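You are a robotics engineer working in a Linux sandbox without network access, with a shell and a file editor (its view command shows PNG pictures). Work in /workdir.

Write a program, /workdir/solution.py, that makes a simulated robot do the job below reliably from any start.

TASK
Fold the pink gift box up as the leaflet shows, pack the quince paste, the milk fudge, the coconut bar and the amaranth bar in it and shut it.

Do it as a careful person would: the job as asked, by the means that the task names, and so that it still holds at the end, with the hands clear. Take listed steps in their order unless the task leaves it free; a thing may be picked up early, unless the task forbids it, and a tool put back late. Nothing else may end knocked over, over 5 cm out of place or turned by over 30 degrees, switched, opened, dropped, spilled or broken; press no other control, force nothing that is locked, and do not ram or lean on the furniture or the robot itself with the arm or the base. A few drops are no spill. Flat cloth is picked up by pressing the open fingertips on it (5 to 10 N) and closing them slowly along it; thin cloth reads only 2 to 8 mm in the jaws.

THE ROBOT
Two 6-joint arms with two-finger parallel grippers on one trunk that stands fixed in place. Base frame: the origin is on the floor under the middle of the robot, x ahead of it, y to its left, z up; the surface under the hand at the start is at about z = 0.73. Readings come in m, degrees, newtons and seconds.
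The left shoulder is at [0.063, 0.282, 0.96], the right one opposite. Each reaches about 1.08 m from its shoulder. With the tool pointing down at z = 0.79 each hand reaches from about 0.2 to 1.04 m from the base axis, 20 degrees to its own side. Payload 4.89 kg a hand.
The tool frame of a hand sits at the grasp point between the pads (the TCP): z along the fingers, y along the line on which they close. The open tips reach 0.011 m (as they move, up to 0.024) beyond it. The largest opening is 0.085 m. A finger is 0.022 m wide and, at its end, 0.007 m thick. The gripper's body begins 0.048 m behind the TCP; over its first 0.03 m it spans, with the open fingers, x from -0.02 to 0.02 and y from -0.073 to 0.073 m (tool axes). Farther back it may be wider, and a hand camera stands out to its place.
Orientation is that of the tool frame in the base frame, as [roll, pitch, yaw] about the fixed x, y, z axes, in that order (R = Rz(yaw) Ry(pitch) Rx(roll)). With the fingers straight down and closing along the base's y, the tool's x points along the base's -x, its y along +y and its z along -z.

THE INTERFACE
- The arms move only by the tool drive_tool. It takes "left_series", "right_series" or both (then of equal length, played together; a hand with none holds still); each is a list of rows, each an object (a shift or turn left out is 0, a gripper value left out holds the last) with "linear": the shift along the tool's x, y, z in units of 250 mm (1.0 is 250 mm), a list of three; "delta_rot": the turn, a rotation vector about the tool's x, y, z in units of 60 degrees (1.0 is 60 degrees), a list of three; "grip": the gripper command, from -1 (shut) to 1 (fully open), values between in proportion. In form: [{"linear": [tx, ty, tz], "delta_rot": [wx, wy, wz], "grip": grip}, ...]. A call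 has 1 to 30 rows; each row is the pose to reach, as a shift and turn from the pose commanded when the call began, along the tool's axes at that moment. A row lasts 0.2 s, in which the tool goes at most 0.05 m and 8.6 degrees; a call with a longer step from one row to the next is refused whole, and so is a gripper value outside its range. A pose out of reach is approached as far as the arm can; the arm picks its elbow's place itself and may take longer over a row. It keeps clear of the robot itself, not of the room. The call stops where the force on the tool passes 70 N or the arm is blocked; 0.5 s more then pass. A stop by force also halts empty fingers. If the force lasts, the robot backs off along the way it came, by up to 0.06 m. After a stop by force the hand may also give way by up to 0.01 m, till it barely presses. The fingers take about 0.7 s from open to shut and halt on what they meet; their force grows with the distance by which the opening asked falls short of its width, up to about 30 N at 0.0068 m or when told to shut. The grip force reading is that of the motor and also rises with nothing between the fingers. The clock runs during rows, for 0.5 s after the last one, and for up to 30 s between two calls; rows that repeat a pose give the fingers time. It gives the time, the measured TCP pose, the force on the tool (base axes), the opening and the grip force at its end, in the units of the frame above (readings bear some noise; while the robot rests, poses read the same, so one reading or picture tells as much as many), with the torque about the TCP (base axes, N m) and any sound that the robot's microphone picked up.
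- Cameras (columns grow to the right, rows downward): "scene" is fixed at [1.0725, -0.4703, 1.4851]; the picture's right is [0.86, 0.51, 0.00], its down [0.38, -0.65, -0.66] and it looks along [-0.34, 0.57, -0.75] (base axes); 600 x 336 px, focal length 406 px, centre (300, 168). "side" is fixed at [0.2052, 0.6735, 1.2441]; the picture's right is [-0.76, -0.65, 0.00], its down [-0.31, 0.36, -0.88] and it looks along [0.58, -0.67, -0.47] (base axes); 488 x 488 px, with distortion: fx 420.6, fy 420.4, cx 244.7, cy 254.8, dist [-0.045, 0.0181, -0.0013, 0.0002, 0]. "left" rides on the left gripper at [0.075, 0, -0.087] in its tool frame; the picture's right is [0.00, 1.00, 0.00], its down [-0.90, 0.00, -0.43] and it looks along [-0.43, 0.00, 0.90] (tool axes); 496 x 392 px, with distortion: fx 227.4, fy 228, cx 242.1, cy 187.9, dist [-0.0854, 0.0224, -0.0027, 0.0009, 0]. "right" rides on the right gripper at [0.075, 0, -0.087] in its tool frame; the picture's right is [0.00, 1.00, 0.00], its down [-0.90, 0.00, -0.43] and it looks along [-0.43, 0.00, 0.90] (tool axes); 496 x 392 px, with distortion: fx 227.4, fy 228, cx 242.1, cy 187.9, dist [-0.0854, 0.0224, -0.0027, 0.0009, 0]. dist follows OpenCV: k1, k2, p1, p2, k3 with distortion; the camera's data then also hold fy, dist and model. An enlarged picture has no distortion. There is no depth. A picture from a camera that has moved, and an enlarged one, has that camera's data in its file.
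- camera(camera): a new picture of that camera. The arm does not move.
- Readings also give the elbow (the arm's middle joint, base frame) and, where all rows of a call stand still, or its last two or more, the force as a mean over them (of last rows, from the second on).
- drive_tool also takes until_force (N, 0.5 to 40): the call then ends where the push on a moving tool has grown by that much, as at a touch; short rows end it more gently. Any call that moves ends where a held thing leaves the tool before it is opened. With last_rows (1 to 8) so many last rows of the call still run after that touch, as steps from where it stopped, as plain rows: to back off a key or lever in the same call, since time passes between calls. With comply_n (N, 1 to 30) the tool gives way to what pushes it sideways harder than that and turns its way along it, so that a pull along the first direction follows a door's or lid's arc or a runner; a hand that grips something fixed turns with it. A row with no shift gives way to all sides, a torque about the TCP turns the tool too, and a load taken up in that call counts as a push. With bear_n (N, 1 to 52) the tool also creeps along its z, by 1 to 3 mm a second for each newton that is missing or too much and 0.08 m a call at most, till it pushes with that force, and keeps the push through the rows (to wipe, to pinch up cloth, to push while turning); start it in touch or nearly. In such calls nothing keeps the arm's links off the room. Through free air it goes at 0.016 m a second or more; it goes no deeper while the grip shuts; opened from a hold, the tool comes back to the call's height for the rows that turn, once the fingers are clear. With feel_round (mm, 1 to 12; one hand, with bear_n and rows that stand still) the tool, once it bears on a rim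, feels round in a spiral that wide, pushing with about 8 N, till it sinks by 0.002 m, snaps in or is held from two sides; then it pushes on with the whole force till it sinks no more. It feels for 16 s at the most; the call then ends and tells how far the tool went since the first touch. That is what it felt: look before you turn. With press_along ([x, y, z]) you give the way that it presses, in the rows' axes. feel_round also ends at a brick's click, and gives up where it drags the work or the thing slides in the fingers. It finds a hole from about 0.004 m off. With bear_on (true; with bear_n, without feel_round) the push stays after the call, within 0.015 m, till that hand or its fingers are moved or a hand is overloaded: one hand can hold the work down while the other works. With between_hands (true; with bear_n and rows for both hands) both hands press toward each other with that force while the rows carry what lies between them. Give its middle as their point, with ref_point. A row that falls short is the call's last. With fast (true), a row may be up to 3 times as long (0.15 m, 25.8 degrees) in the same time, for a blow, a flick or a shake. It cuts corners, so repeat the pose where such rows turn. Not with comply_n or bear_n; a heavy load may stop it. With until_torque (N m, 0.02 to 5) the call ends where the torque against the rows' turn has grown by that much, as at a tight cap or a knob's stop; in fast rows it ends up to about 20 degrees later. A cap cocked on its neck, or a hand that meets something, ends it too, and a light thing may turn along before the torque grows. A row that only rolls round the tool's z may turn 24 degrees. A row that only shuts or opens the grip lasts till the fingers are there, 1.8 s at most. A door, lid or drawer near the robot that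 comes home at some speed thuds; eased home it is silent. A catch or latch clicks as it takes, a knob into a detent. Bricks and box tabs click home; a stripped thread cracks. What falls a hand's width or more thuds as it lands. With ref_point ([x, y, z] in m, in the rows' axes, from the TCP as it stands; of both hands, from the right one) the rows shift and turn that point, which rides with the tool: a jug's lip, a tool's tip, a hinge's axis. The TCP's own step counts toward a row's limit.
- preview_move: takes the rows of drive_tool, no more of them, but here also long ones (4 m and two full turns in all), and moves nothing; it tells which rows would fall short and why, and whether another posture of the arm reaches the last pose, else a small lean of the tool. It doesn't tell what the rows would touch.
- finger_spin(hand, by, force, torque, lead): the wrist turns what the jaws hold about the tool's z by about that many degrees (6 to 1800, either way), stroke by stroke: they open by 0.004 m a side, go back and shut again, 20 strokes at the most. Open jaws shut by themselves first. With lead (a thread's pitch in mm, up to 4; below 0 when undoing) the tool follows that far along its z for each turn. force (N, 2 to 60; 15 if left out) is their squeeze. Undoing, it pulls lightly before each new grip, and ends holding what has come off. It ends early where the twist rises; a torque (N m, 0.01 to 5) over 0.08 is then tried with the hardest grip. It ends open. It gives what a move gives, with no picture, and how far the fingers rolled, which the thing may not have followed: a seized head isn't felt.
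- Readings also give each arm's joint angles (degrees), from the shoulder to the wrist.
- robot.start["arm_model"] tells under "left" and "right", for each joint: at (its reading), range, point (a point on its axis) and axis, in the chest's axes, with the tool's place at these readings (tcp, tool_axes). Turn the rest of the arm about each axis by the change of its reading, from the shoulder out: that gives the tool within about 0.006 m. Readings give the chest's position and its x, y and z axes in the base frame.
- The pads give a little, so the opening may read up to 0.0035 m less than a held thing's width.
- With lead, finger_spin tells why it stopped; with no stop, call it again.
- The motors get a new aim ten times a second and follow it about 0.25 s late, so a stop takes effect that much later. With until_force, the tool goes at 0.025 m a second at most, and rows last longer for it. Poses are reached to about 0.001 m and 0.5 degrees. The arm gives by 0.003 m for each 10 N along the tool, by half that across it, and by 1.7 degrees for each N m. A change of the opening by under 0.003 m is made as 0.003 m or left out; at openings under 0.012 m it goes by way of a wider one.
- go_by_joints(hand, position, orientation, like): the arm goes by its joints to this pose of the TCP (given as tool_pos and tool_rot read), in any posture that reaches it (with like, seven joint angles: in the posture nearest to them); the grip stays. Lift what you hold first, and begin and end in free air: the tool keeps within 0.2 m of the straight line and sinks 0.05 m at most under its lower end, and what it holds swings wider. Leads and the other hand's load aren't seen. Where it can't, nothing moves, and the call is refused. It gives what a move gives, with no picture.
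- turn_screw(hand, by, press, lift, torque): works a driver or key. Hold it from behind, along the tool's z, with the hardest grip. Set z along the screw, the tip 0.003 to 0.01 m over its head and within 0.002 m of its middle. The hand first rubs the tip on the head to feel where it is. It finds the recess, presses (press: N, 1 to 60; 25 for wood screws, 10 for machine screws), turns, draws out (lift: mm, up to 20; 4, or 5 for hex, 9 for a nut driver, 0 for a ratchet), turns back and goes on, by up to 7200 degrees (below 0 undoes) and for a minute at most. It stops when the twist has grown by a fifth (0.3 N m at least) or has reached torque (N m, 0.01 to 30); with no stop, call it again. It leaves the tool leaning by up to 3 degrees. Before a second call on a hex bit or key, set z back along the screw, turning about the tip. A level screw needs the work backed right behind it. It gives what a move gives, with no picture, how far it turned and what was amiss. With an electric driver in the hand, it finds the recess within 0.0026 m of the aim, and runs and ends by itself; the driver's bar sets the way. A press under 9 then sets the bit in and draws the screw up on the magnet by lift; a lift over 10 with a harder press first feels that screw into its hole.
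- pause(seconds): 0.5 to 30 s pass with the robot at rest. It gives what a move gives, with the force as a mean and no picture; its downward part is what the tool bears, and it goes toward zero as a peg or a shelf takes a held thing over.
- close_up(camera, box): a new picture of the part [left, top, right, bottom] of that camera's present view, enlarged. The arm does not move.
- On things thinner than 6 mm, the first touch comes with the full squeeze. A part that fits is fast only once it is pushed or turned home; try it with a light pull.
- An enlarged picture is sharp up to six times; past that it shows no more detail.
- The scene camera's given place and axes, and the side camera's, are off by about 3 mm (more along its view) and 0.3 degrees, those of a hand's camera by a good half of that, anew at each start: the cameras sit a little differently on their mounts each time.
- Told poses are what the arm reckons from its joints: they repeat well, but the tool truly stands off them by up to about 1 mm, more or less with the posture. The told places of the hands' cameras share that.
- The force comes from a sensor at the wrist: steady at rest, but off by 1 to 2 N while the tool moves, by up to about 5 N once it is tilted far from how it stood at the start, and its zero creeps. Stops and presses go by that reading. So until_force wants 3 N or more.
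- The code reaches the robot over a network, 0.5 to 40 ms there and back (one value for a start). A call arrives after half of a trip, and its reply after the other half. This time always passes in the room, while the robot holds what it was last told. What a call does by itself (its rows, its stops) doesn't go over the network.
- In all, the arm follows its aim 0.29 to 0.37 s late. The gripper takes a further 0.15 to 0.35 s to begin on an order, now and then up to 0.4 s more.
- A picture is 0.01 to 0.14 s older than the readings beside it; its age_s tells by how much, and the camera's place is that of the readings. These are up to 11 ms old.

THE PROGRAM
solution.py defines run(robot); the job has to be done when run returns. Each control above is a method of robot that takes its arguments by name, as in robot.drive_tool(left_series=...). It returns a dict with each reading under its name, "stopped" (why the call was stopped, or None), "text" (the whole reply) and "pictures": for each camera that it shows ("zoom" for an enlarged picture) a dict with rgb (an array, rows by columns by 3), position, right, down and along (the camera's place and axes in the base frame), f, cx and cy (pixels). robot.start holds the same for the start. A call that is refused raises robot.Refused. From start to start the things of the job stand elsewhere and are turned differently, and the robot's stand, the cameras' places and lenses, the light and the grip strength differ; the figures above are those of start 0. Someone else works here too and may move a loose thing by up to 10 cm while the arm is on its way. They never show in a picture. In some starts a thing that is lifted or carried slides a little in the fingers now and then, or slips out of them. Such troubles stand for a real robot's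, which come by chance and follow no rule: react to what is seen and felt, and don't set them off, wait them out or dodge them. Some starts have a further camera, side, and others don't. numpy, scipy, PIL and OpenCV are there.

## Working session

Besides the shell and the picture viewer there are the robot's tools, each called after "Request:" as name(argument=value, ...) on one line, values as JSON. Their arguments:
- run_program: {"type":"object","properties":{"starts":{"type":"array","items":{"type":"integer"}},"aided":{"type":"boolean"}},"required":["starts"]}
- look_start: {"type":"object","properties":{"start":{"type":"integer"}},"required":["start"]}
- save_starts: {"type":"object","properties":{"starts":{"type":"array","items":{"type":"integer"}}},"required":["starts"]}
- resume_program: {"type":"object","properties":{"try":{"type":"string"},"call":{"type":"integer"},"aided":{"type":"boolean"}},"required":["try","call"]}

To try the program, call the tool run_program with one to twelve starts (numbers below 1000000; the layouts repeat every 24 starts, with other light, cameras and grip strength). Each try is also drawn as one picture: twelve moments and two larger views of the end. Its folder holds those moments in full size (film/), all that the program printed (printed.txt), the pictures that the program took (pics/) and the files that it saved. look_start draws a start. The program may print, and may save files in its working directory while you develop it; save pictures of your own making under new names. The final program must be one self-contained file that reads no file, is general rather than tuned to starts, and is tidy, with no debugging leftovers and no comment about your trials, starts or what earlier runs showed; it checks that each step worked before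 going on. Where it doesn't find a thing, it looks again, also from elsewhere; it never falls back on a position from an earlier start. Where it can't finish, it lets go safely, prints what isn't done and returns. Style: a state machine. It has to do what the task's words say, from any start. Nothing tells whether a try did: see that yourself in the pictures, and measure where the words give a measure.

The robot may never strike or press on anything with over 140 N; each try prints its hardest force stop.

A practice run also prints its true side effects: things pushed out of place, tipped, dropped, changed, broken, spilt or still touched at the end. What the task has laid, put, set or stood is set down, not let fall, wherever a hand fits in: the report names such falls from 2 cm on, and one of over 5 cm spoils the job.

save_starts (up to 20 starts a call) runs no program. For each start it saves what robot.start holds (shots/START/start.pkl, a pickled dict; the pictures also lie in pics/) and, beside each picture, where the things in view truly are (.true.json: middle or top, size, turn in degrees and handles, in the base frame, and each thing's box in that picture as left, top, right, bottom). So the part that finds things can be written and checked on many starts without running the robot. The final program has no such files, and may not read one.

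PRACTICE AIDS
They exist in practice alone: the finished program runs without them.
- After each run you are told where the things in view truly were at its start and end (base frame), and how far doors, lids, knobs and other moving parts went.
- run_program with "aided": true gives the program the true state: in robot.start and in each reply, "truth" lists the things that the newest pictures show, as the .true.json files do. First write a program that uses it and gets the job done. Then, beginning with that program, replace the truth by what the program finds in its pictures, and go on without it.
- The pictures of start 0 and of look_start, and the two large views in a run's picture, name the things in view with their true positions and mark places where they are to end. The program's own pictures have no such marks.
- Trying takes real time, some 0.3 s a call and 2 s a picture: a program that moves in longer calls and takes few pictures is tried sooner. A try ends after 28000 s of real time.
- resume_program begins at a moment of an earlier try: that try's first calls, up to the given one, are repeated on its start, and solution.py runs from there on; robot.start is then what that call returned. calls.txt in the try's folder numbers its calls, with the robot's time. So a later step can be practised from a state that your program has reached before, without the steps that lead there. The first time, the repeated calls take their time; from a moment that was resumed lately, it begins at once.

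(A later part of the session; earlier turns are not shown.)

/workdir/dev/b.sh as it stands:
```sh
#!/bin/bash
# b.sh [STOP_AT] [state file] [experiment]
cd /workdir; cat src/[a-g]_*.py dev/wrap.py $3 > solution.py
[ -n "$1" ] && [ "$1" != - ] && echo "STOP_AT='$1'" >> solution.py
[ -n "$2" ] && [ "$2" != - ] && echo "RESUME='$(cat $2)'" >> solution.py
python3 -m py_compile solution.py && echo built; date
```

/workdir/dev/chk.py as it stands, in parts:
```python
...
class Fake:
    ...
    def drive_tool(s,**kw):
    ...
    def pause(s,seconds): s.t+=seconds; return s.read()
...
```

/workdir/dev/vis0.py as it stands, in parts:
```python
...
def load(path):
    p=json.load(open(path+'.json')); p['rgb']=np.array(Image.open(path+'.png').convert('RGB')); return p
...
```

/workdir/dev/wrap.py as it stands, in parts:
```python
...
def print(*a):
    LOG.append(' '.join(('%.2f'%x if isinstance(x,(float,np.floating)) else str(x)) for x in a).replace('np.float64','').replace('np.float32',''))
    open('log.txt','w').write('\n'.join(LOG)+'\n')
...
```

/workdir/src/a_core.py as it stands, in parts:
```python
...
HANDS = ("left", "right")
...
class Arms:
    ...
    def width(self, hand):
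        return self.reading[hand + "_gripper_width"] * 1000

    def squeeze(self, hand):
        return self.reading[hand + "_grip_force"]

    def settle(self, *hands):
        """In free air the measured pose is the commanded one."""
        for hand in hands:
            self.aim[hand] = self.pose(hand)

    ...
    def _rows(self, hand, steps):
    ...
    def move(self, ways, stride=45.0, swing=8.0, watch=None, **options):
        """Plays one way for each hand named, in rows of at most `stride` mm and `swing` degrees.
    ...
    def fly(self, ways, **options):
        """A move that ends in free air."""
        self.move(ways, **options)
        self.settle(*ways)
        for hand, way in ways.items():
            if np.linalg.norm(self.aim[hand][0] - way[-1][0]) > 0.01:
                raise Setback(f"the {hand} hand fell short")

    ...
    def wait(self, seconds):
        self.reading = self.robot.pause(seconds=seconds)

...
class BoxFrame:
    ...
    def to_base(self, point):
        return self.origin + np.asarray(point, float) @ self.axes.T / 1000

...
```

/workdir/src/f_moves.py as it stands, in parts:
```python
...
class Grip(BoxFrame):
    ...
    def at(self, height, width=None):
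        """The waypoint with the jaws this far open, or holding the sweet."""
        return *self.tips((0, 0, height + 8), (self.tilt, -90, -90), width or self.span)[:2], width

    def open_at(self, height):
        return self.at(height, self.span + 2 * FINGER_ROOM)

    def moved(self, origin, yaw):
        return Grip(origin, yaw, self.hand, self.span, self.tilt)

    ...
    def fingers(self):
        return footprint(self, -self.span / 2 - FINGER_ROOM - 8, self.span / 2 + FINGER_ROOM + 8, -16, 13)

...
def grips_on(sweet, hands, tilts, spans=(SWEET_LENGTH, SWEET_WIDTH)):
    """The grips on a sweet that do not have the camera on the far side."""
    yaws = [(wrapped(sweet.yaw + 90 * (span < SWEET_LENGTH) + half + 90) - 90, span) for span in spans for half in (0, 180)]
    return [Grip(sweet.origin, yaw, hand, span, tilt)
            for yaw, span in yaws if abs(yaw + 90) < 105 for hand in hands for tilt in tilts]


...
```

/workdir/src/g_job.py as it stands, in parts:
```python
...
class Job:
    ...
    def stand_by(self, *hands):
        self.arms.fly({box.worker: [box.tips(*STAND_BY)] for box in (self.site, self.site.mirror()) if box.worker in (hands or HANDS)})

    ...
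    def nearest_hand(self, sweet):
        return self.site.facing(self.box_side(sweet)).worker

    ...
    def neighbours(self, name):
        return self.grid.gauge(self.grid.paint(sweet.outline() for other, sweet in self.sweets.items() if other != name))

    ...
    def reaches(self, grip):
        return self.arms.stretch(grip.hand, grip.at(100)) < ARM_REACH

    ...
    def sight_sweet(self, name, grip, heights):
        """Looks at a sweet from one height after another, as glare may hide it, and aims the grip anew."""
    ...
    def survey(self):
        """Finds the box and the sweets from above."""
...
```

```bash
cd /workdir; cat runs/056_start*/log.txt
```

```text
['stopped', 'text', 'taken', 'truth', 'pictures'] taken
0 1.30:54.3/0.2>54.3 1.30:54.3/0.1>54.3 1.00:54.3/0.1>54.3 1.30:54.3/0.0>54.3 1.30:54.3/0.0>54.3 1.10:54.3/0.2>54.3 1.30:54.3/0.1>54.3 1.30:54.3/0.0>54.3 1.30:54.3/0.1>54.3 1.30:54.3/0.1>54.3 1.30:54.3/0.1>54.3 1.30:54.3/0.1>54.3 1.30:54.3/0.1>54.3 1.10:54.3/0.1>54.3 1.10:54.3/0.1>54.3 1.00:54.3/0.0>54.3 1.30:54.3/0.0>54.3 1.30:54.3/0.1>54.3 1.10:54.3/0.1>54.3 1.70:54.3/0.2>54.3 1.30:54.3/0.0>54.3 1.30:54.3/0.0>54.3 1.30:54.3/0.0>54.3 1.30:54.3/0.0>54.3 1.30:54.3/0.1>54.3 1.10:54.3/0.0>54.3 1.30:54.3/0.1>54.3 1.20:54.3/0.0>54.3 1.30:54.3/0.0>54.3 1.30:54.3/0.1>54.3
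0.00 1.50:54.3/0.0>54.3 1.50:54.3/0.0>54.3 1.60:54.3/0.1>54.3 1.60:54.3/0.0>54.3 1.60:54.3/0.0>54.3 1.50:54.3/0.0>54.3 1.50:54.3/0.1>54.3 1.60:54.3/0.0>54.3 1.60:54.3/0.0>54.3 1.50:54.3/0.0>54.3 1.50:54.3/0.0>54.3 1.60:54.3/0.0>54.3 1.60:54.3/0.1>54.3 1.50:54.3/0.1>54.3 1.50:54.3/0.0>54.3 1.60:54.3/0.0>54.3 1.60:54.3/0.0>54.3 1.60:54.3/0.0>54.3 1.50:54.3/0.1>54.3 1.50:54.3/0.1>54.3 1.60:54.3/0.1>54.3 1.60:54.3/0.0>54.3 1.50:54.3/0.0>54.3 1.50:54.3/0.1>54.3 1.50:54.3/0.0>54.3 1.60:54.3/0.1>54.3 1.60:54.3/0.0>54.3 1.50:54.3/0.1>54.3 1.50:54.3/0.1>54.3 1.60:54.3/0.1>54.3
[0s #2] end
['stopped', 'text', 'taken', 'truth', 'pictures'] taken
0 1.20:54.2/0.0>54.2 1.20:54.2/0.1>54.2 1.20:54.2/0.0>54.2 1.20:54.2/0.1>54.2 1.20:54.2/0.0>54.2 1.20:54.2/0.1>54.2 1.20:54.2/0.0>54.2 1.10:54.2/0.0>54.2 1.20:54.2/0.0>54.2 1.20:54.2/0.1>54.2 1.20:54.2/0.1>54.2 1.20:54.2/0.0>54.2 1.20:54.2/0.0>54.2 1.20:54.2/0.0>54.2 1.00:54.2/0.1>54.2 1.40:54.2/0.1>54.2 1.20:54.2/0.0>54.2 1.20:54.2/0.0>54.2 1.20:54.2/0.1>54.2 1.20:54.2/0.1>54.2 1.20:54.2/0.0>54.2 1.20:54.2/0.1>54.2 1.20:54.2/0.1>54.2 1.20:54.2/0.0>54.2 1.20:54.2/0.0>54.2 1.20:54.2/0.0>54.2 1.00:54.2/0.1>54.2 1.20:54.2/0.0>54.2 1.20:54.2/0.1>54.2 1.20:54.2/0.1>54.2
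0.00 1.30:54.2/0.0>54.2 1.40:54.2/0.1>54.2 1.40:53.9/0.1>53.9 1.40:53.9/0.1>53.9 1.40:53.9/0.1>53.9 1.40:53.9/0.1>53.9 1.40:53.9/0.1>53.9 1.40:53.9/0.1>53.9 1.40:53.9/0.1>53.9 1.40:53.9/0.1>53.9 1.40:53.9/0.0>53.9 1.40:53.9/0.2>53.9 1.40:53.9/0.1>53.9 1.40:53.9/0.1>53.9 1.40:53.9/0.1>53.9 1.40:53.9/0.1>53.9 1.40:53.9/0.1>53.9 1.40:53.9/0.0>53.9 1.40:53.9/0.1>53.9 1.40:53.9/0.0>53.9 1.40:53.9/0.1>53.9 1.40:53.9/0.0>53.9 1.40:53.9/0.1>53.9 1.40:53.9/0.0>53.9 1.40:53.9/0.0>53.9 1.40:53.9/0.0>53.9 1.40:53.9/0.0>53.9 1.40:53.9/0.0>53.9 1.40:53.9/0.1>53.9 1.40:53.9/0.1>53.9
[0s #2] end
```

```bash
cd /workdir && cat > dev/t54.py <<'E'
import re,sys
for s in sys.argv[2:]:
    d=f'runs/{sys.argv[1]}_start{s}'
    C=[l.split() for l in open(d+'/calls.txt') if l[0].isdigit()]
    T=[float(c[1]) for c in C]; N=[c[3] for c in C]
    D=[]
    for i in range(4,len(C)):
        if N[i]=='pause' and N[i-3:i]==['drive_tool']*3 and (i+1<len(C) and N[i+1]=='drive_tool'): D.append((T[i-1]-T[i-2],T[i-2]-T[i-3],T[i-3]-T[i-4],T[i]-T[i-1]))
    O=[w for l in open(d+'/log.txt') if l[:3] in('mil','ama','qui') and 'moved' not in l for w in l.split()[3:] if w[0].isdigit()]
    print(s,len(D),len(O),' '.join(f'{o}[{x[0]:.1f}]' for o,x in zip(O,D)))
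E
head -3 runs/054_start9/calls.txt; sed -n 20,40p runs/054_start9/calls.txt | tr '\n' ';'; python3 dev/t54.py 054 9 18 20 15 10
```

```text
1 0.1 s camera
2 0.1 s camera
3 2.1 s drive_tool
20 23.6 s close_up;21 25.1 s drive_tool;22 26.2 s pause;23 26.2 s close_up;24 27.3 s drive_tool;25 28.4 s drive_tool;26 29.7 s drive_tool;27 31.0 s drive_tool;28 32.2 s drive_tool;29 33.2 s pause;30 34.4 s drive_tool;31 35.6 s drive_tool;32 37.0 s drive_tool;33 38.0 s pause;34 39.4 s drive_tool;35 40.6 s drive_tool;36 42.0 s drive_tool;37 43.0 s pause;38 44.3 s drive_tool;39 45.5 s drive_tool;40 46.8 s drive_tool;9 37 37 3.8[1.2] 5.0[1.4] 4.0[1.4] 0.1(21.2)[1.3] 5.4[1.8] 4.9[1.8] 6.0[2.0] 5.5[1.6] 5.7[1.4] 4.7[1.4] 5.6[1.2] 6.5[1.4] 4.8[1.4] 5.7[1.7] 2.1(22.0)[2.1] 2.8[1.2] 2.0[1.2] 2.8[1.0] 2.4[1.2] 2.7[1.2] 2.3[1.2] 2.5[1.2] 2.3[1.2] 2.6[1.2] 2.1[1.0] 2.6[1.2] 2.8[1.2] 3.4[1.0] 2.0[1.2] 2.7[1.2] 3.2[1.8] 3.3[1.2] 3.2[1.4] 2.5(18.1)[1.2] 0.0(12.5)[1.5] 1.2(9.3)[1.2] 0.5(15.5)[1.1]
18 19 19 5.7[1.3] 0.4*[1.9] 5.1[1.3] 0.0*[1.9] 2.5[1.2] 3.0[1.3] 1.7*[1.8] 0.8*[1.9] 1.9[1.3] 2.5[1.3] 2.4[1.3] 1.8[1.3] 2.4[1.5] 1.8[1.2] 1.7[1.5] 2.7[1.3] 1.7[1.3] 2.9[1.4] 0.5*[2.0]
20 36 36 3.9[1.2] 3.8[1.2] 5.1[1.4] 0.0*[2.0] 5.8[2.1] 1.8*(4.8)[2.5] 4.9[1.7] 3.1[1.3] 3.5[1.3] 3.0[1.3] 2.9[1.5] 3.4[1.5] 3.8[1.3] 3.4[1.5] 3.0[1.5] 4.1[1.5] 22.8*[1.9] 2.3[1.2] 1.2[1.0] 2.3[1.0] 2.0*[1.9] 1.2[1.3] 0.5[1.2] 2.5[1.4] 2.9[1.5] 1.3*[2.0] 0.8*[1.9] 1.6[1.2] 1.7[1.2] 1.5[1.2] 1.5[1.6] 2.1[1.4] 2.8[1.4] 2.2[1.0] 1.4[1.2] 0.0*[1.8]
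15 57 57 3.5[1.2] 3.8[1.2] 4.7[1.3] 3.5[1.4] 3.2[1.3] 4.4[1.1] 4.3[1.2] 3.7[1.3] 3.8[1.2] 3.6[1.2] 3.9[1.3] 4.5[1.3] 3.3[1.0] 3.1[1.5] 4.6[1.5] 3.9[1.4] 4.3[1.4] 4.4[1.5] 0.1*[2.3] 5.7[1.2] 4.9*[2.2] 3.1*[2.2] 3.5[1.3] 3.6[1.2] 4.1[1.0] 3.9[1.1] 3.5[1.3] 4.2[1.2] 3.5[1.0] 4.0[1.3] 3.6[1.2] 4.3[1.2] 4.0[1.3] 4.0[1.4] 4.7[1.5] 4.3[1.2] 3.7[1.4] 5.0[1.2] 4.8[1.3] 2.0*(16.0)[2.7] 0.9[1.2] 0.9[1.3] 0.1[1.4] 3.7[1.4] 3.1[1.2] 1.1*[1.8] 2.1[1.3] 2.4[1.4] 1.2*[1.8] 3.0[1.6] 1.2*[1.9] 2.5[1.7] 2.2[1.3] 1.5[1.9] 1.7*[2.1] 3.9[1.0] 0.0*[1.8]
10 73 73 4.3[1.3] 4.2[1.3] 3.2[1.2] 3.8[1.3] 3.6[1.3] 4.0[1.2] 3.6[1.2] 4.0[1.0] 3.1[1.3] 3.4[1.3] 2.9[1.4] 4.2[1.2] 3.6[1.8] 2.5[1.3] 3.9[1.5] 3.2[1.4] 3.8[1.2] 3.5[1.3] 4.0[1.3] 3.1[1.4] 4.0[1.2] 3.3[1.5] 3.6[1.3] 3.9[1.4] 2.6[1.2] 3.8[1.5] 4.7[1.3] 5.5[1.3] 4.6[1.2] 4.8[1.0] 5.7[1.3] 4.1[1.3] 4.7[1.2] 4.8[1.2] 4.4[1.0] 5.0[1.1] 4.3[1.3] 4.9[1.2] 5.2[1.0] 5.0[1.3] 3.6[1.3] 4.7[1.4] 4.7[1.2] 4.4[1.3] 5.1[1.3] 4.6[1.4] 5.0[1.2] 4.6[1.3] 4.8[1.3] 4.3[1.4] 4.4[1.2] 5.0[1.3] 1.9[1.4] 2.6[1.2] 1.9[1.3] 2.9[1.3] 2.3[1.2] 2.1[1.2] 3.2[1.5] 2.7[1.5] 3.4[1.5] 2.5[1.2] 3.1[1.4] 3.3[1.4] 2.5[2.1] 2.0[1.3] 2.2[1.5] 2.4[1.2] 2.4[1.1] 2.1[1.9] 1.4[1.2] 1.9[1.2] 0.0(14.7)[2.1]
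```

```bash
cd /workdir && cat > solution.py <<'E'
import numpy as np
def run(r):
    h='right'; L=[]
    def s(q): return f"{q['time']:.1f}:{q[h+'_gripper_width']*1000:.1f}/{q[h+'_grip_force']}"+('*' if q['stopped'] else '')
    def ask(w): return r.drive_tool(**{h+'_series':[{'grip':float(2*w/85-1)}]})
    L.append(s(r.start))
    for k in range(10):
        q=ask(58*(1-0.065)); o=[s(q)]
        if k==0: L.append(q['text'].replace('\n',' | '))
        for i in range(3): o.append(s(r.pause(seconds=0.5)))
        if k in(0,9):
            t=[t for t in r.camera(camera=h)['truth'] if 'fudge' in t['name']]; L.append(str(t))
        L.append(' '.join(o)); ask(78); r.pause(seconds=0.5)
    open('log.txt','w').write('\n'.join(L))
E
python3 - <<'E'
import json
R=json.load(open('/workdir/runs/054_start9/looks.json'))
for r in R[:12]:
    print(r['n'],r['hand'],[ (t['size'],t['centre']) for t in r['truth'] if 'fudge' in t['name']])
E
```

```text
5 left [([0.058, 0.034, 0.017], [0.802, -0.267, 0.739])]
7 right [([0.058, 0.034, 0.017], [0.802, -0.267, 0.739])]
10 left [([0.058, 0.034, 0.017], [0.802, -0.267, 0.739])]
11 right [([0.058, 0.034, 0.017], [0.802, -0.267, 0.739])]
14 left [([0.058, 0.034, 0.017], [0.802, -0.267, 0.739])]
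15 right [([0.058, 0.034, 0.017], [0.802, -0.267, 0.739])]
20 right [([0.058, 0.034, 0.017], [0.802, -0.267, 0.739])]
23 right [([0.058, 0.034, 0.017], [0.802, -0.267, 0.739])]
40 left [([0.058, 0.034, 0.017], [0.801, -0.267, 0.739])]
43 left [([0.058, 0.034, 0.017], [0.801, -0.267, 0.739])]
104 left [([0.058, 0.034, 0.017], [0.801, -0.267, 0.739])]
107 left [([0.058, 0.034, 0.017], [0.801, -0.267, 0.739])]
```

Request:
resume_program(try="054_start9", call=39, aided=true)

```text
start 9: the program ran to its end; ended at 113 s after 62 calls; force stops 0; side effects: none; picture: runs/057_start9/film.png
truly, at the start (base frame, m): pink gift box middle [0.826, -0.011, 0.731], turned 96.0 degrees; quince paste middle [0.624, 0.314, 0.739], turned 10.0 degrees; pink gift box inside top [0.822, -0.012, 0.732], turned 96.0 degrees; milk fudge middle [0.802, -0.267, 0.739], turned 130.0 degrees; coconut bar middle [0.626, -0.275, 0.739], turned -68.0 degrees; amaranth bar middle [0.679, 0.181, 0.739], turned -30.0 degrees; brass wing nut middle [0.74, 0.397, 0.83], turned -90.0 degrees; pink gift box left lid wing middle [0.678, -0.125, 0.731], turned to 0.0 degrees (shut 90.0, open 0.0); pink gift box tuck flap middle [0.595, -0.037, 0.731], turned to -0.0 degrees (shut 90.0, open 0.0); mill bridge middle [0.74, 0.461, 0.819], turned -90.0 degrees; pink gift box lid middle [0.669, -0.029, 0.731], turned to -0.0 degrees (shut 90.0, open 0.0); brass wing nut middle [0.74, 0.525, 0.83], turned -90.0 degrees; pink gift box left back ear middle [0.76, -0.126, 0.731], turned to 0.0 degrees (shut 90.0, open 0.0); new grinding disc middle [0.82, 0.321, 0.742], turned -90.0 degrees; pink gift box back wall middle [0.747, -0.02, 0.731], turned to -0.0 degrees (shut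 90.0, open 0.0); pink gift box right lid wing middle [0.657, 0.067, 0.731], turned to 0.0 degrees (shut 90.0, open 0.0)
truly, at the end (base frame, m): pink gift box middle [0.826, -0.011, 0.731], turned 96.0 degrees; quince paste middle [0.624, 0.314, 0.739], turned 10.0 degrees; pink gift box inside top [0.822, -0.012, 0.732], turned 96.0 degrees; milk fudge middle [0.801, -0.267, 0.739], turned 129.0 degrees; coconut bar middle [0.626, -0.275, 0.739], turned -68.0 degrees; amaranth bar middle [0.679, 0.181, 0.739], turned -30.0 degrees; pink gift box left inner wall middle [0.845, -0.178, 0.731], turned to 0.0 degrees (shut 90.0, open 0.0); pink gift box left wall top middle [0.842, -0.151, 0.731], turned to 0.0 degrees (shut 90.0, open 0.0); pink gift box left back ear middle [0.76, -0.126, 0.731], turned to 0.0 degrees (shut 90.0, open 0.0); pink gift box left outer wall middle [0.838, -0.123, 0.731], turned to -0.0 degrees (shut 90.0, open 0.0); pink gift box left lid wing middle [0.678, -0.125, 0.731], turned to 0.0 degrees (shut 90.0, open 0.0); pink gift box left front ear middle [0.915, -0.109, 0.731], turned to -0.0 degrees (shut 90.0, open 0.0); brass wing nut middle [0.74, 0.397, 0.83], turned -90.0 degrees; pink gift box back wall middle [0.747, -0.02, 0.731], turned to -0.0 degrees (shut 90.0, open 0.0); pink gift box lid middle [0.669, -0.029, 0.731], turned to -0.0 degrees (shut 90.0, open 0.0); mill bridge middle [0.74, 0.461, 0.819], turned -90.0 degrees
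truly, parts that move: pink gift box left lid wing turns from 90 (shut) to 0 (open) degrees: 0 at the start, 0 to 0 on the way, 0 at the end; pink gift box tuck flap turns from 90 (shut) to 0 (open) degrees: -0 at the start, -0 to -0 on the way, -0 at the end; pink gift box lid turns from 90 (shut) to 0 (open) degrees: -0 at the start, -0 to -0 on the way, -0 at the end; pink gift box left back ear turns from 90 (shut) to 0 (open) degrees: 0 at the start, 0 to 0 on the way, 0 at the end; pink gift box back wall turns from 90 (shut) to 0 (open) degrees: -0 at the start, -0 to -0 on the way, -0 at the end; pink gift box right lid wing turns from 90 (shut) to 0 (open) degrees: 0 at the start, 0 to 0 on the way, 0 at the end; pink gift box right back ear turns from 90 (shut) to 0 (open) degrees: 0 at the start, 0 to 0 on the way, 0 at the end; pink gift box right outer wall turns from 90 (shut) to 0 (open) degrees: -0 at the start, -0 to -0 on the way, -0 at the end
```

```bash
cd /workdir && cat runs/057_start9/log.txt | cut -c1-900
```

```text
45.5:78.1/0.0
time: 46.8 | left_tool_pos: [0.542, 0.2896, 0.9108] | left_tool_rot: [-179.8, 0.2, -179.9] | left_ft_force: [0.9, -0.3, -0.7] | left_mean force: [0.95, -0.2, -0.53] | left_ft_torque: [0.04, 0.12, 0.02] | left_gripper_width: 0.0853 | left_grip_force: 0.0 | left_joint angles: [-0.5, 8.3, 0.0, 117.4, 125.9, 89.8, -0.4] | left_elbow: [0.121, 0.4139, 1.3811] | right_tool_pos: [0.8022, -0.2665, 0.7526] | right_tool_rot: [179.8, 6.4, -141.0] | right_ft_force: [-0.6, -0.4, 3.0] | right_mean force: [-0.07, -0.01, 0.37] | right_ft_torque: [0.03, 0.08, 0.0] | right_gripper_width: 0.0542 | right_grip_force: 21.3 | right_joint angles: [0.2, 49.4, 0.0, 80.7, 134.9, 85.9, -38.7] | right_elbow: [0.3822, -0.4121, 1.2371] | right joints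 allow a turn about the tool's z of: [210.0, -130.0] | chest position: [-0.0001, 0.0, 0.9599] | chest axes: [[1.0, 0.0, 0.0001], [0.0, 1.0, 0.0], [-0.0001, 0.0, 1.0]]
[{'name': 'milk fudge', 'centre': [0.801, -0.267, 0.739], 'size': [0.058, 0.034, 0.017], 'yaw': 129.0, 'tilt': 0, 'foot_top_z': [0.73, 0.747]}]
46.8:54.2/21.3 47.8:56.4/0.1 48.8:54.2/2.2 49.9:54.9/1.6
53.5:55.2/1.1 54.5:55.2/1.0 55.5:55.2/0.9 56.6:55.2/0.5
60.0:51.5/15.9 61.0:54.9/0.8 62.0:55.2/0.8 63.0:55.2/0.6
66.7:54.2/1.1 67.7:54.2/1.0 68.7:54.2/1.2 69.7:54.2/1.3
73.5:55.2/1.0 74.6:54.9/1.1 75.6:55.2/1.2 76.6:55.2/0.9
80.4:54.2/1.7 81.4:54.2/1.1 82.5:54.2/1.1 83.5:54.2/1.0
87.1:55.2/1.2 88.1:54.9/1.1 89.1:54.9/1.4 90.1:55.2/1.0
94.0:54.2/0.8 95.0:54.2/1.3 96.0:54.2/1.1 97.0:54.2/0.7
100.7:55.2/1.1 101.7:55.2/0.4 102.7:55.2/1.1 103.7:55.2/0.9
[{'name': 'milk fudge', 'centre': [0.801, -0.267, 0.739], 'size': [0.058, 0.034, 0.017], 'yaw': 129.0, 'tilt': 0, 'foot_top_z': [0.73, 0.747]}]
107.5:54.2/1.5 108.5:54.2/1.2 109.5:54.2/1.3 110.6:54.2/1.0
```

```bash
cd /workdir && grep -H 'close_on_sweet' runs/04[0-9]_start*/log.txt runs/052*/log.txt | cut -c1-200 | sed 's/runs.//;s/.log.txt//;s/a held thing//' | head -30; for d in runs/04[89]_start*; do echo -n "${d##*/}: "; grep '^   pick' $d/log.txt | awk '{printf "%s%s/%s/%s ", $3,$5,$7,$8}' | sed 's/w=//g;s/F=//g'; echo; done
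```

```text
043_start9:   ! 288 pick_up/close_on_sweet stopped in row 1 (left hand): the held thing left the tool; the commanded pose is now the measured one
048_start1:   ! 50 pick_up/close_on_sweet row 1 (right hand): the held thing left the tool r:z0.755 w56.9 F11.4
048_start12:   ! 71 pick_up/close_on_sweet row 1 (right hand): the held thing left the tool r:z0.755 w55.9 F3.7
052_start10:   ! 56 pick_up/close_on_sweet row 1 (left hand): the held thing left the tool l:z0.759 w29.3 F0.1
052_start14:   ! 259 pick_up/close_on_sweet row 1 (left hand): the held thing left the tool l:z0.754 w61.5 F1.2
052_start15:   ! 56 pick_up/close_on_sweet row 1 (left hand): the held thing left the tool l:z0.753 w55.4 F0.1
052_start15:   ! 552 pick_up/close_on_sweet row 1 (left hand): the held thing left the tool l:z0.755 w52.5 F2.0
052_start15:   ! 582 pick_up/close_on_sweet row 1 (right hand): the held thing left the tool r:z0.755 w55.4 F0.0
052_start16:   ! 31 pick_up/close_on_sweet row 1 (left hand): the held thing left the tool l:z0.760 w29.4 F1.7
052_start18:   ! 297 pick_up/close_on_sweet row 1 (right hand): the held thing left the tool r:z0.755 w54.3 F0.1
048_start0: mil58/56.1/3.7 ama58/56.8/4.8 qui58/50.8/3.2 mil58/56.1/4.1 coc58/58.4/8.3 ama58/56.1/4.9 
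048_start1: coc34/34.0/5.5 mil58/55.6/5.1 ama34/32.8/4.6 qui58/50.4/4.1 mil58/55.3/6.4 coc58/58.0/12.5 ama58/55.6/8.0 
048_start12: coc58/82.4/0.1 coc34/34.0/3.6 mil58/55.9/3.5 qui34/29.7/3.6 qui58/50.0/3.3 mil58/55.6/4.1 coc58/58.1/7.9 ama58/55.9/4.8 
048_start17: qui34/29.3/3.8 mil58/56.0/3.9 qui58/50.4/3.7 mil58/55.6/4.4 coc58/58.4/10.9 ama58/56.0/5.0 
048_start2: coc34/34.1/4.6 mil34/32.9/3.8 ama58/56.4/4.5 qui58/50.5/3.7 mil58/56.1/4.4 
048_start3: mil34/32.8/3.3 qui58/50.4/3.6 mil58/55.5/4.9 coc58/58.8/9.6 ama58/56.4/5.4 
048_start4: mil58/55.7/3.8 ama34/32.9/5.5 qui58/50.3/4.1 mil58/55.7/4.3 coc58/58.3/9.7 ama58/56.4/6.6 
048_start5: qui58/50.8/3.6 ama58/56.4/4.7 qui58/50.8/3.7 mil58/55.9/4.1 coc58/58.1/8.9 ama58/55.9/4.7 
049_start10: coc58/58.3/5.8 qui34/29.7/1.3 ama34/33.2/3.7 qui58/50.8/3.2 mil58/56.1/4.4 coc58/58.1/5.2 ama58/56.3/4.6 
049_start11: ama58/56.4/5.3 qui58/50.7/3.8 mil58/56.0/3.2 coc58/58.0/6.9 ama58/82.5/0.1 ama58/56.4/5.4 
049_start13: coc58/58.0/9.0 qui58/50.8/4.2 qui58/50.4/4.2 mil58/55.2/4.4 coc58/58.0/10.4 ama58/56.0/5.6 
049_start14: qui58/50.3/4.0 mil58/56.1/5.2 mil58/55.8/4.6 mil58/55.8/3.9 mil58/55.8/4.8 mil58/55.8/4.8 mil58/55.8/4.4 mil58/55.8/4.7 mil58/55.8/4.8 mil58/56.1/4.3 mil58/55.8/4.5 mil58/82.3/0.0 mil58/55.8/4.6 mil58/55.8/4.7 
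049_start2: coc34/34.1/4.5 mil58/56.1/4.2 ama58/56.1/5.4 qui58/50.8/3.3 mil58/56.1/3.8 coc58/58.9/9.3 ama58/56.1/4.9 
049_start6: mil34/32.8/3.9 qui58/82.0/0.1 qui58/50.8/3.7 mil58/56.4/4.4 coc58/58.0/6.6 ama58/56.0/3.4 
049_start7: coc58/57.9/6.5 coc58/57.9/6.3 coc58/57.9/7.4 coc58/57.9/6.5 coc58/57.9/6.8 coc58/57.9/6.0 coc58/57.9/6.4 coc58/57.9/7.0 coc58/57.9/6.7 coc58/57.9/6.3 coc58/57.9/6.5 coc58/57.9/6.8 coc58/57.9/6.9 coc58/57.9/7.1 
049_start8: coc58/82.5/0.0 mil58/56.1/2.7 ama58/56.4/4.0 ama58/56.4/4.0 ama58/56.4/4.6 ama58/56.4/4.2 ama58/56.4/4.2 ama58/56.4/4.5 ama58/56.7/4.3 ama58/56.4/4.0 ama58/56.4/4.2 ama58/56.4/4.1 ama58/56.4/4.6 ama58/56.4/4.0 
```

```bash
cd /workdir && cat > dev/x58.py <<'E'
def experiment(job,spy):
    a=job.arms; job.survey(); job.stand_by(); rng=np.random.default_rng(1)
    def rows(h,steps):
        r=spy.r.drive_tool(**{h+'_series':a._rows(h,steps)}); a.reading=r
        if r['stopped']: a.settle(h)
        else: a.aim[h]=steps[-1][:2]
        return '*' if r['stopped'] else ''
    for name in ('quince paste','milk fudge','amaranth bar'):
        for attempt in range(2):
            s=job.sweets[name]; nb=job.neighbours(name); span=58.
            G=[g for g in grips_on(s,HANDS,(6,18,30),[span]) if job.reaches(g) and nb(g.fingers())>2]
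            if not G: break
            g=max(G,key=lambda g:20*(g.hand==job.nearest_hand(s))-g.tilt/6); h=g.hand
            a.fly({h:[g.open_at(130)]})
            try:
                for heights in ((100,140),(40,70,100)): g=job.sight_sweet(name,g,heights)
            except Setback: print(name,'moved'); job.survey(); job.stand_by(); continue
            a.fly({h:[g.open_at(30)]}); a.fly({h:[g.open_at(0)]},stride=16)
            q=name[0]=='q'; size=58.; k=0.4 if q else 1.15; D=7 if q else 3.6
            o={st:[] for st in 'CBDA'}
            for n in range(8):
                for st in 'CBDA':
                    gj=g.moved(g.to_base((rng.uniform(-1.2,1.2),0,0)),g.yaw+rng.uniform(-1.5,1.5))
                    d=D*0.35 if st=='C' else D; w=size-d
                    rows(h,[(*a.aim[h],span+20)])
                    if st in 'AC': rows(h,[gj.at(0,span+5)]*3); t=a.reading['time']; e=rows(h,[(*a.aim[h],w)])
                    if st=='B': rows(h,[gj.at(9,span+5)]*3); t=a.reading['time']; e=rows(h,[gj.at(3,w),gj.at(1.5,w)]+[gj.at(0,w)]*5)
                    if st=='D': rows(h,[gj.at(0,span+5)]*3); t=a.reading['time']; e=rows(h,[(*a.aim[h],w)]*6)
                    f0,w0,t=a.squeeze(h),a.width(h),a.reading['time']-t; a.wait(0.5); f=a.squeeze(h)
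                    o[st].append(f'{f:.1f}{e}'+(f'({w0-w:.1f}/{f0}/{t:.1f}s)' if f0>f+2 or e else ''))
                    if st!='C' and f<0.6*k*d: size-=min(3,(k*d-f)/k*0.7)
            print(name[:3],g.tilt,'size',size)
            for st in o: print('  ',st,*o[st])
            rows(h,[(*a.aim[h],span+20)]); a.move({h:[g.open_at(0)]*2}); a.fly({h:[g.open_at(130)]}); job.stand_by()
            break
E
dev/b.sh - - dev/x58.py
```

```text
built
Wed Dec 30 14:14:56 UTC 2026
```

Request:
run_program(starts=[18,20,9,15], aided=true)

```text
start 18: the program ran to its end; ended at 596 s after 439 calls; force stops 0; side effects: sweet quince broken; sweet fudge broken; picture: runs/058_start18/film.png
truly, at the start (base frame, m): pink gift box middle [0.732, -0.067, 0.731], turned -70.0 degrees; quince paste middle [0.734, 0.242, 0.739], turned 145.0 degrees; pink gift box inside top [0.736, -0.065, 0.732], turned -70.0 degrees; milk fudge middle [0.777, -0.282, 0.74], turned -82.0 degrees; coconut bar middle [0.928, -0.288, 0.739], turned 93.0 degrees; amaranth bar middle [0.947, 0.146, 0.739], turned 27.0 degrees; brass wing nut middle [0.79, 0.397, 0.83], turned -90.0 degrees; pink gift box left inner wall middle [0.674, 0.091, 0.731], turned to 0.0 degrees (shut 90.0, open 0.0); pink gift box right front ear middle [0.696, -0.194, 0.731], turned to -0.0 degrees (shut 90.0, open 0.0); pink gift box left wall top middle [0.684, 0.065, 0.731], turned to 0.0 degrees (shut 90.0, open 0.0); pink gift box left outer wall middle [0.693, 0.038, 0.731], turned to -0.0 degrees (shut 90.0, open 0.0); pink gift box left back ear middle [0.768, 0.06, 0.731], turned to 0.0 degrees (shut 90.0, open 0.0); pink gift box front wall middle [0.658, -0.094, 0.731], turned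 to 0.0 degrees (shut 90.0, open 0.0); pink gift box left front ear middle [0.622, 0.006, 0.731], turned to -0.0 degrees (shut 90.0, open 0.0); mill bridge middle [0.79, 0.461, 0.819], turned -90.0 degrees; pink gift box left lid wing middle [0.849, 0.079, 0.731], turned to 0.0 degrees (shut 90.0, open 0.0)
truly, at the end (base frame, m): pink gift box middle [0.732, -0.067, 0.731], turned -70.0 degrees; quince paste middle [0.74, 0.246, 0.739], turned 144.0 degrees; pink gift box inside top [0.736, -0.065, 0.732], turned -70.0 degrees; milk fudge middle [0.784, -0.279, 0.74], turned -82.0 degrees; coconut bar middle [0.928, -0.288, 0.739], turned 93.0 degrees; amaranth bar middle [0.944, 0.144, 0.739], turned 21.0 degrees; pink gift box right front ear middle [0.696, -0.194, 0.731], turned to -0.0 degrees (shut 90.0, open 0.0); brass wing nut middle [0.79, 0.397, 0.83], turned -90.0 degrees; pink gift box left inner wall middle [0.674, 0.091, 0.731], turned to -0.0 degrees (shut 90.0, open 0.0); pink gift box right inner wall middle [0.791, -0.225, 0.731], turned to -0.3 degrees (shut 90.0, open 0.0); pink gift box right wall top middle [0.781, -0.198, 0.731], turned to -0.2 degrees (shut 90.0, open 0.0); pink gift box left wall top middle [0.684, 0.065, 0.731], turned to -0.0 degrees (shut 90.0, open 0.0); pink gift box front wall middle [0.658, -0.094, 0.731], turned to 0.0 degrees (shut 90.0, open 0.0); pink gift box right outer wall middle [0.771, -0.172, 0.731], turned to 0.2 degrees (shut 90.0, open 0.0); mill bridge middle [0.79, 0.461, 0.819], turned -90.0 degrees; pink gift box left outer wall middle [0.693, 0.038, 0.731], turned to 0.0 degrees (shut 90.0, open 0.0)
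truly, parts that move: pink gift box left inner wall turns from 90 (shut) to 0 (open) degrees: 0 at the start, 0 to 0 on the way, -0 at the end; pink gift box right front ear turns from 90 (shut) to 0 (open) degrees: -0 at the start, -0 to -0 on the way, -0 at the end; pink gift box left wall top turns from 90 (shut) to 0 (open) degrees: 0 at the start, 0 to 0 on the way, -0 at the end; pink gift box left outer wall turns from 90 (shut) to 0 (open) degrees: -0 at the start, -0 to -0 on the way, 0 at the end; pink gift box left back ear turns from 90 (shut) to 0 (open) degrees: 0 at the start, 0 to 0 on the way, -0 at the end; pink gift box front wall turns from 90 (shut) to 0 (open) degrees: 0 at the start, 0 to 0 on the way, 0 at the end; pink gift box left front ear turns from 90 (shut) to 0 (open) degrees: -0 at the start, -0 to -0 on the way, -0 at the end; pink gift box left lid wing turns from 90 (shut) to 0 (open) degrees: 0 at the start, 0 to 0 on the way, 0 at the end

start 20: the program ran to its end; ended at 584 s after 439 calls; force stops 0; side effects: sweet quince broken; sweet amaranth broken; sweet fudge broken; picture: runs/058_start20/film.png
truly, at the start (base frame, m): pink gift box middle [0.687, -0.026, 0.731], turned -67.0 degrees; quince paste middle [0.69, 0.252, 0.739], turned -162.0 degrees; pink gift box inside top [0.691, -0.024, 0.732], turned -67.0 degrees; milk fudge middle [0.715, -0.289, 0.739], turned 136.0 degrees; coconut bar middle [0.803, -0.253, 0.739], turned 172.0 degrees; amaranth bar middle [0.84, 0.209, 0.739], turned -30.0 degrees; brass wing nut middle [0.79, 0.397, 0.83], turned -90.0 degrees; pink gift box left inner wall middle [0.621, 0.129, 0.731], turned to 0.0 degrees (shut 90.0, open 0.0); pink gift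 box left wall top middle [0.632, 0.103, 0.731], turned to 0.0 degrees (shut 90.0, open 0.0); mill bridge middle [0.79, 0.461, 0.819], turned -90.0 degrees; pink gift box right front ear middle [0.657, -0.155, 0.731], turned to -0.0 degrees (shut 90.0, open 0.0); pink gift box left back ear middle [0.717, 0.103, 0.731], turned to 0.0 degrees (shut 90.0, open 0.0); pink gift box left outer wall middle [0.643, 0.077, 0.731], turned to -0.0 degrees (shut 90.0, open 0.0); pink gift box left lid wing middle [0.796, 0.126, 0.731], turned to 0.0 degrees (shut 90.0, open 0.0); pink gift box right inner wall middle [0.753, -0.181, 0.731], turned to 0.0 degrees (shut 90.0, open 0.0); pink gift box right wall top middle [0.742, -0.155, 0.731], turned to 0.0 degrees (shut 90.0, open 0.0)
truly, at the end (base frame, m): pink gift box middle [0.687, -0.026, 0.731], turned -67.0 degrees; quince paste middle [0.69, 0.248, 0.739], turned -162.0 degrees; pink gift box inside top [0.691, -0.024, 0.732], turned -67.0 degrees; milk fudge middle [0.715, -0.287, 0.739], turned 134.0 degrees; coconut bar middle [0.803, -0.253, 0.739], turned 172.0 degrees; amaranth bar middle [0.841, 0.207, 0.739], turned -29.0 degrees; pink gift box left inner wall middle [0.621, 0.129, 0.731], turned to 0.0 degrees (shut 90.0, open 0.0); pink gift box right front ear middle [0.657, -0.155, 0.731], turned to -0.0 degrees (shut 90.0, open 0.0); pink gift box left wall top middle [0.632, 0.103, 0.731], turned to 0.0 degrees (shut 90.0, open 0.0); brass wing nut middle [0.79, 0.397, 0.83], turned -90.0 degrees; pink gift box left outer wall middle [0.643, 0.077, 0.731], turned to -0.0 degrees (shut 90.0, open 0.0); pink gift box right inner wall middle [0.753, -0.181, 0.731], turned to 0.0 degrees (shut 90.0,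 open 0.0); pink gift box left back ear middle [0.717, 0.103, 0.731], turned to 0.0 degrees (shut 90.0, open 0.0); pink gift box right wall top middle [0.742, -0.155, 0.731], turned to 0.0 degrees (shut 90.0, open 0.0); pink gift box right outer wall middle [0.731, -0.129, 0.731], turned to -0.0 degrees (shut 90.0, open 0.0); pink gift box left front ear middle [0.574, 0.042, 0.731], turned to -0.0 degrees (shut 90.0, open 0.0)
truly, parts that move: pink gift box left inner wall turns from 90 (shut) to 0 (open) degrees: 0 at the start, 0 to 0 on the way, 0 at the end; pink gift box left wall top turns from 90 (shut) to 0 (open) degrees: 0 at the start, 0 to 0 on the way, 0 at the end; pink gift box right front ear turns from 90 (shut) to 0 (open) degrees: -0 at the start, -0 to -0 on the way, -0 at the end; pink gift box left back ear turns from 90 (shut) to 0 (open) degrees: 0 at the start, 0 to 0 on the way, 0 at the end; pink gift box left outer wall turns from 90 (shut) to 0 (open) degrees: -0 at the start, -0 to -0 on the way, -0 at the end; pink gift box left lid wing turns from 90 (shut) to 0 (open) degrees: 0 at the start, 0 to 0 on the way, 0 at the end; pink gift box right inner wall turns from 90 (shut) to 0 (open) degrees: 0 at the start, 0 to 0 on the way, 0 at the end; pink gift box right wall top turns from 90 (shut) to 0 (open) degrees: 0 at the start, 0 to 0 on the way, 0 at the end

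start 9: the program ran to its end; ended at 578 s after 439 calls; force stops 0; side effects: sweet fudge broken; picture: runs/058_start9/film.png
truly, at the start (base frame, m): pink gift box middle [0.826, -0.011, 0.731], turned 96.0 degrees; quince paste middle [0.624, 0.314, 0.739], turned 10.0 degrees; pink gift box inside top [0.822, -0.012, 0.732], turned 96.0 degrees; milk fudge middle [0.802, -0.267, 0.739], turned 130.0 degrees; coconut bar middle [0.626, -0.275, 0.739], turned -68.0 degrees; amaranth bar middle [0.679, 0.181, 0.739], turned -30.0 degrees; brass wing nut middle [0.74, 0.397, 0.83], turned -90.0 degrees; pink gift box left lid wing middle [0.678, -0.125, 0.731], turned to 0.0 degrees (shut 90.0, open 0.0); pink gift box tuck flap middle [0.595, -0.037, 0.731], turned to -0.0 degrees (shut 90.0, open 0.0); mill bridge middle [0.74, 0.461, 0.819], turned -90.0 degrees; pink gift box lid middle [0.669, -0.029, 0.731], turned to -0.0 degrees (shut 90.0, open 0.0); brass wing nut middle [0.74, 0.525, 0.83], turned -90.0 degrees; pink gift box left back ear middle [0.76, -0.126, 0.731], turned to 0.0 degrees (shut 90.0, open 0.0); new grinding disc middle [0.82, 0.321, 0.742], turned -90.0 degrees; pink gift box back wall middle [0.747, -0.02, 0.731], turned to -0.0 degrees (shut 90.0, open 0.0); pink gift box right lid wing middle [0.657, 0.067, 0.731], turned to 0.0 degrees (shut 90.0, open 0.0)
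truly, at the end (base frame, m): pink gift box middle [0.826, -0.011, 0.731], turned 96.0 degrees; quince paste middle [0.624, 0.309, 0.739], turned 12.0 degrees; pink gift box inside top [0.822, -0.012, 0.732], turned 96.0 degrees; milk fudge middle [0.805, -0.263, 0.739], turned 128.0 degrees; coconut bar middle [0.626, -0.275, 0.739], turned -68.0 degrees; amaranth bar middle [0.68, 0.18, 0.739], turned -30.0 degrees; brass wing nut middle [0.74, 0.397, 0.83], turned -90.0 degrees; mill bridge middle [0.74, 0.461, 0.819], turned -90.0 degrees; pink gift box left lid wing middle [0.678, -0.125, 0.731], turned to 0.0 degrees (shut 90.0, open 0.0); pink gift box right lid wing middle [0.657, 0.067, 0.731], turned to 0.0 degrees (shut 90.0, open 0.0); pink gift box tuck flap middle [0.595, -0.037, 0.731], turned to -0.0 degrees (shut 90.0, open 0.0); brass wing nut middle [0.74, 0.525, 0.83], turned -90.0 degrees; pink gift box left back ear middle [0.76, -0.126, 0.731], turned to 0.0 degrees (shut 90.0, open 0.0); new grinding disc middle [0.82, 0.321, 0.742], turned -90.0 degrees; pink gift box right back ear middle [0.737, 0.086, 0.731], turned to 0.0 degrees (shut 90.0, open 0.0); pink gift box lid middle [0.669, -0.029, 0.731], turned to -0.0 degrees (shut 90.0, open 0.0)
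truly, parts that move: pink gift box left lid wing turns from 90 (shut) to 0 (open) degrees: 0 at the start, 0 to 0 on the way, 0 at the end; pink gift box tuck flap turns from 90 (shut) to 0 (open) degrees: -0 at the start, -0 to -0 on the way, -0 at the end; pink gift box lid turns from 90 (shut) to 0 (open) degrees: -0 at the start, -0 to -0 on the way, -0 at the end; pink gift box left back ear turns from 90 (shut) to 0 (open) degrees: 0 at the start, 0 to 0 on the way, 0 at the end; pink gift box back wall turns from 90 (shut) to 0 (open) degrees: -0 at the start, -0 to -0 on the way, -0 at the end; pink gift box right lid wing turns from 90 (shut) to 0 (open) degrees: 0 at the start, 0 to 0 on the way, 0 at the end; pink gift box right back ear turns from 90 (shut) to 0 (open) degrees: 0 at the start, 0 to 0 on the way, 0 at the end; pink gift box right outer wall turns from 90 (shut) to 0 (open) degrees: -0 at the start, -0 to -0 on the way, -0 at the end

start 15: the program ran to its end; ended at 607 s after 458 calls; force stops 0; side effects: sweet quince broken; sweet amaranth broken; sweet fudge broken; picture: runs/058_start15/film.png
truly, at the start (base frame, m): pink gift box middle [0.798, -0.119, 0.731], turned -105.0 degrees; quince paste middle [0.783, 0.16, 0.739], turned 129.0 degrees; pink gift box inside top [0.802, -0.121, 0.732], turned -105.0 degrees; milk fudge middle [0.823, -0.366, 0.739], turned 136.0 degrees; coconut bar middle [0.961, -0.307, 0.74], turned -51.0 degrees; amaranth bar middle [0.955, 0.03, 0.739], turned 84.0 degrees; pink gift box right inner wall middle [0.753, -0.282, 0.731], turned to 0.0 degrees (shut 90.0, open 0.0); pink gift box right wall top middle [0.761, -0.255, 0.731], turned to 0.0 degrees (shut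 90.0, open 0.0); pink gift box right outer wall middle [0.768, -0.227, 0.731], turned to 0.0 degrees (shut 90.0, open 0.0); pink gift box right front ear middle [0.695, -0.202, 0.731], turned to -0.0 degrees (shut 90.0, open 0.0); pink gift box right back ear middle [0.845, -0.243, 0.731], turned to 0.0 degrees (shut 90.0, open 0.0); brass wing nut middle [0.84, 0.297, 0.83], turned -90.0 degrees; mill bridge middle [0.84, 0.361, 0.819], turned -90.0 degrees; pink gift box right lid wing middle [0.926, -0.255, 0.731], turned to -0.0 degrees (shut 90.0, open 0.0); pink gift box front wall middle [0.722, -0.099, 0.731], turned to -0.0 degrees (shut 90.0, open 0.0); brass wing nut middle [0.84, 0.425, 0.83], turned -90.0 degrees
truly, at the end (base frame, m): pink gift box middle [0.798, -0.119, 0.731], turned -105.0 degrees; quince paste middle [0.786, 0.161, 0.739], turned 130.0 degrees; pink gift box inside top [0.802, -0.121, 0.732], turned -105.0 degrees; milk fudge middle [0.766, -0.405, 0.739], turned 137.0 degrees; coconut bar middle [0.961, -0.307, 0.74], turned -51.0 degrees; amaranth bar middle [0.96, 0.028, 0.739], turned 84.0 degrees; pink gift box right inner wall middle [0.753, -0.282, 0.731], turned to 0.0 degrees (shut 90.0, open 0.0); brass wing nut middle [0.84, 0.297, 0.83], turned -90.0 degrees; pink gift box right wall top middle [0.761, -0.255, 0.731], turned to 0.0 degrees (shut 90.0, open 0.0); pink gift box right front ear middle [0.695, -0.202, 0.731], turned to -0.0 degrees (shut 90.0, open 0.0); pink gift box right outer wall middle [0.768, -0.227, 0.731], turned to 0.0 degrees (shut 90.0, open 0.0); mill bridge middle [0.84, 0.361, 0.819], turned -90.0 degrees; pink gift box left front ear middle [0.751, 0.004, 0.731], turned to -0.0 degrees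 (shut 90.0, open 0.0); pink gift box right back ear middle [0.845, -0.243, 0.731], turned to 0.0 degrees (shut 90.0, open 0.0); brass wing nut middle [0.84, 0.425, 0.83], turned -90.0 degrees; pink gift box left inner wall middle [0.842, 0.043, 0.731], turned to 0.0 degrees (shut 90.0, open 0.0)
truly, parts that move: pink gift box right inner wall turns from 90 (shut) to 0 (open) degrees: 0 at the start, 0 to 0 on the way, 0 at the end; pink gift box right wall top turns from 90 (shut) to 0 (open) degrees: 0 at the start, 0 to 0 on the way, 0 at the end; pink gift box right outer wall turns from 90 (shut) to 0 (open) degrees: 0 at the start, 0 to 0 on the way, 0 at the end; pink gift box right front ear turns from 90 (shut) to 0 (open) degrees: -0 at the start, -0 to -0 on the way, -0 at the end; pink gift box right back ear turns from 90 (shut) to 0 (open) degrees: 0 at the start, 0 to 0 on the way, 0 at the end; pink gift box right lid wing turns from 90 (shut) to 0 (open) degrees: -0 at the start, -0 to -0 on the way, -0 at the end; pink gift box front wall turns from 90 (shut) to 0 (open) degrees: -0 at the start, -0 to -0 on the way, -0 at the end; pink gift box left front ear turns from 90 (shut) to 0 (open) degrees: -0 at the start, -0 to -0 on the way, -0 at the end
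```

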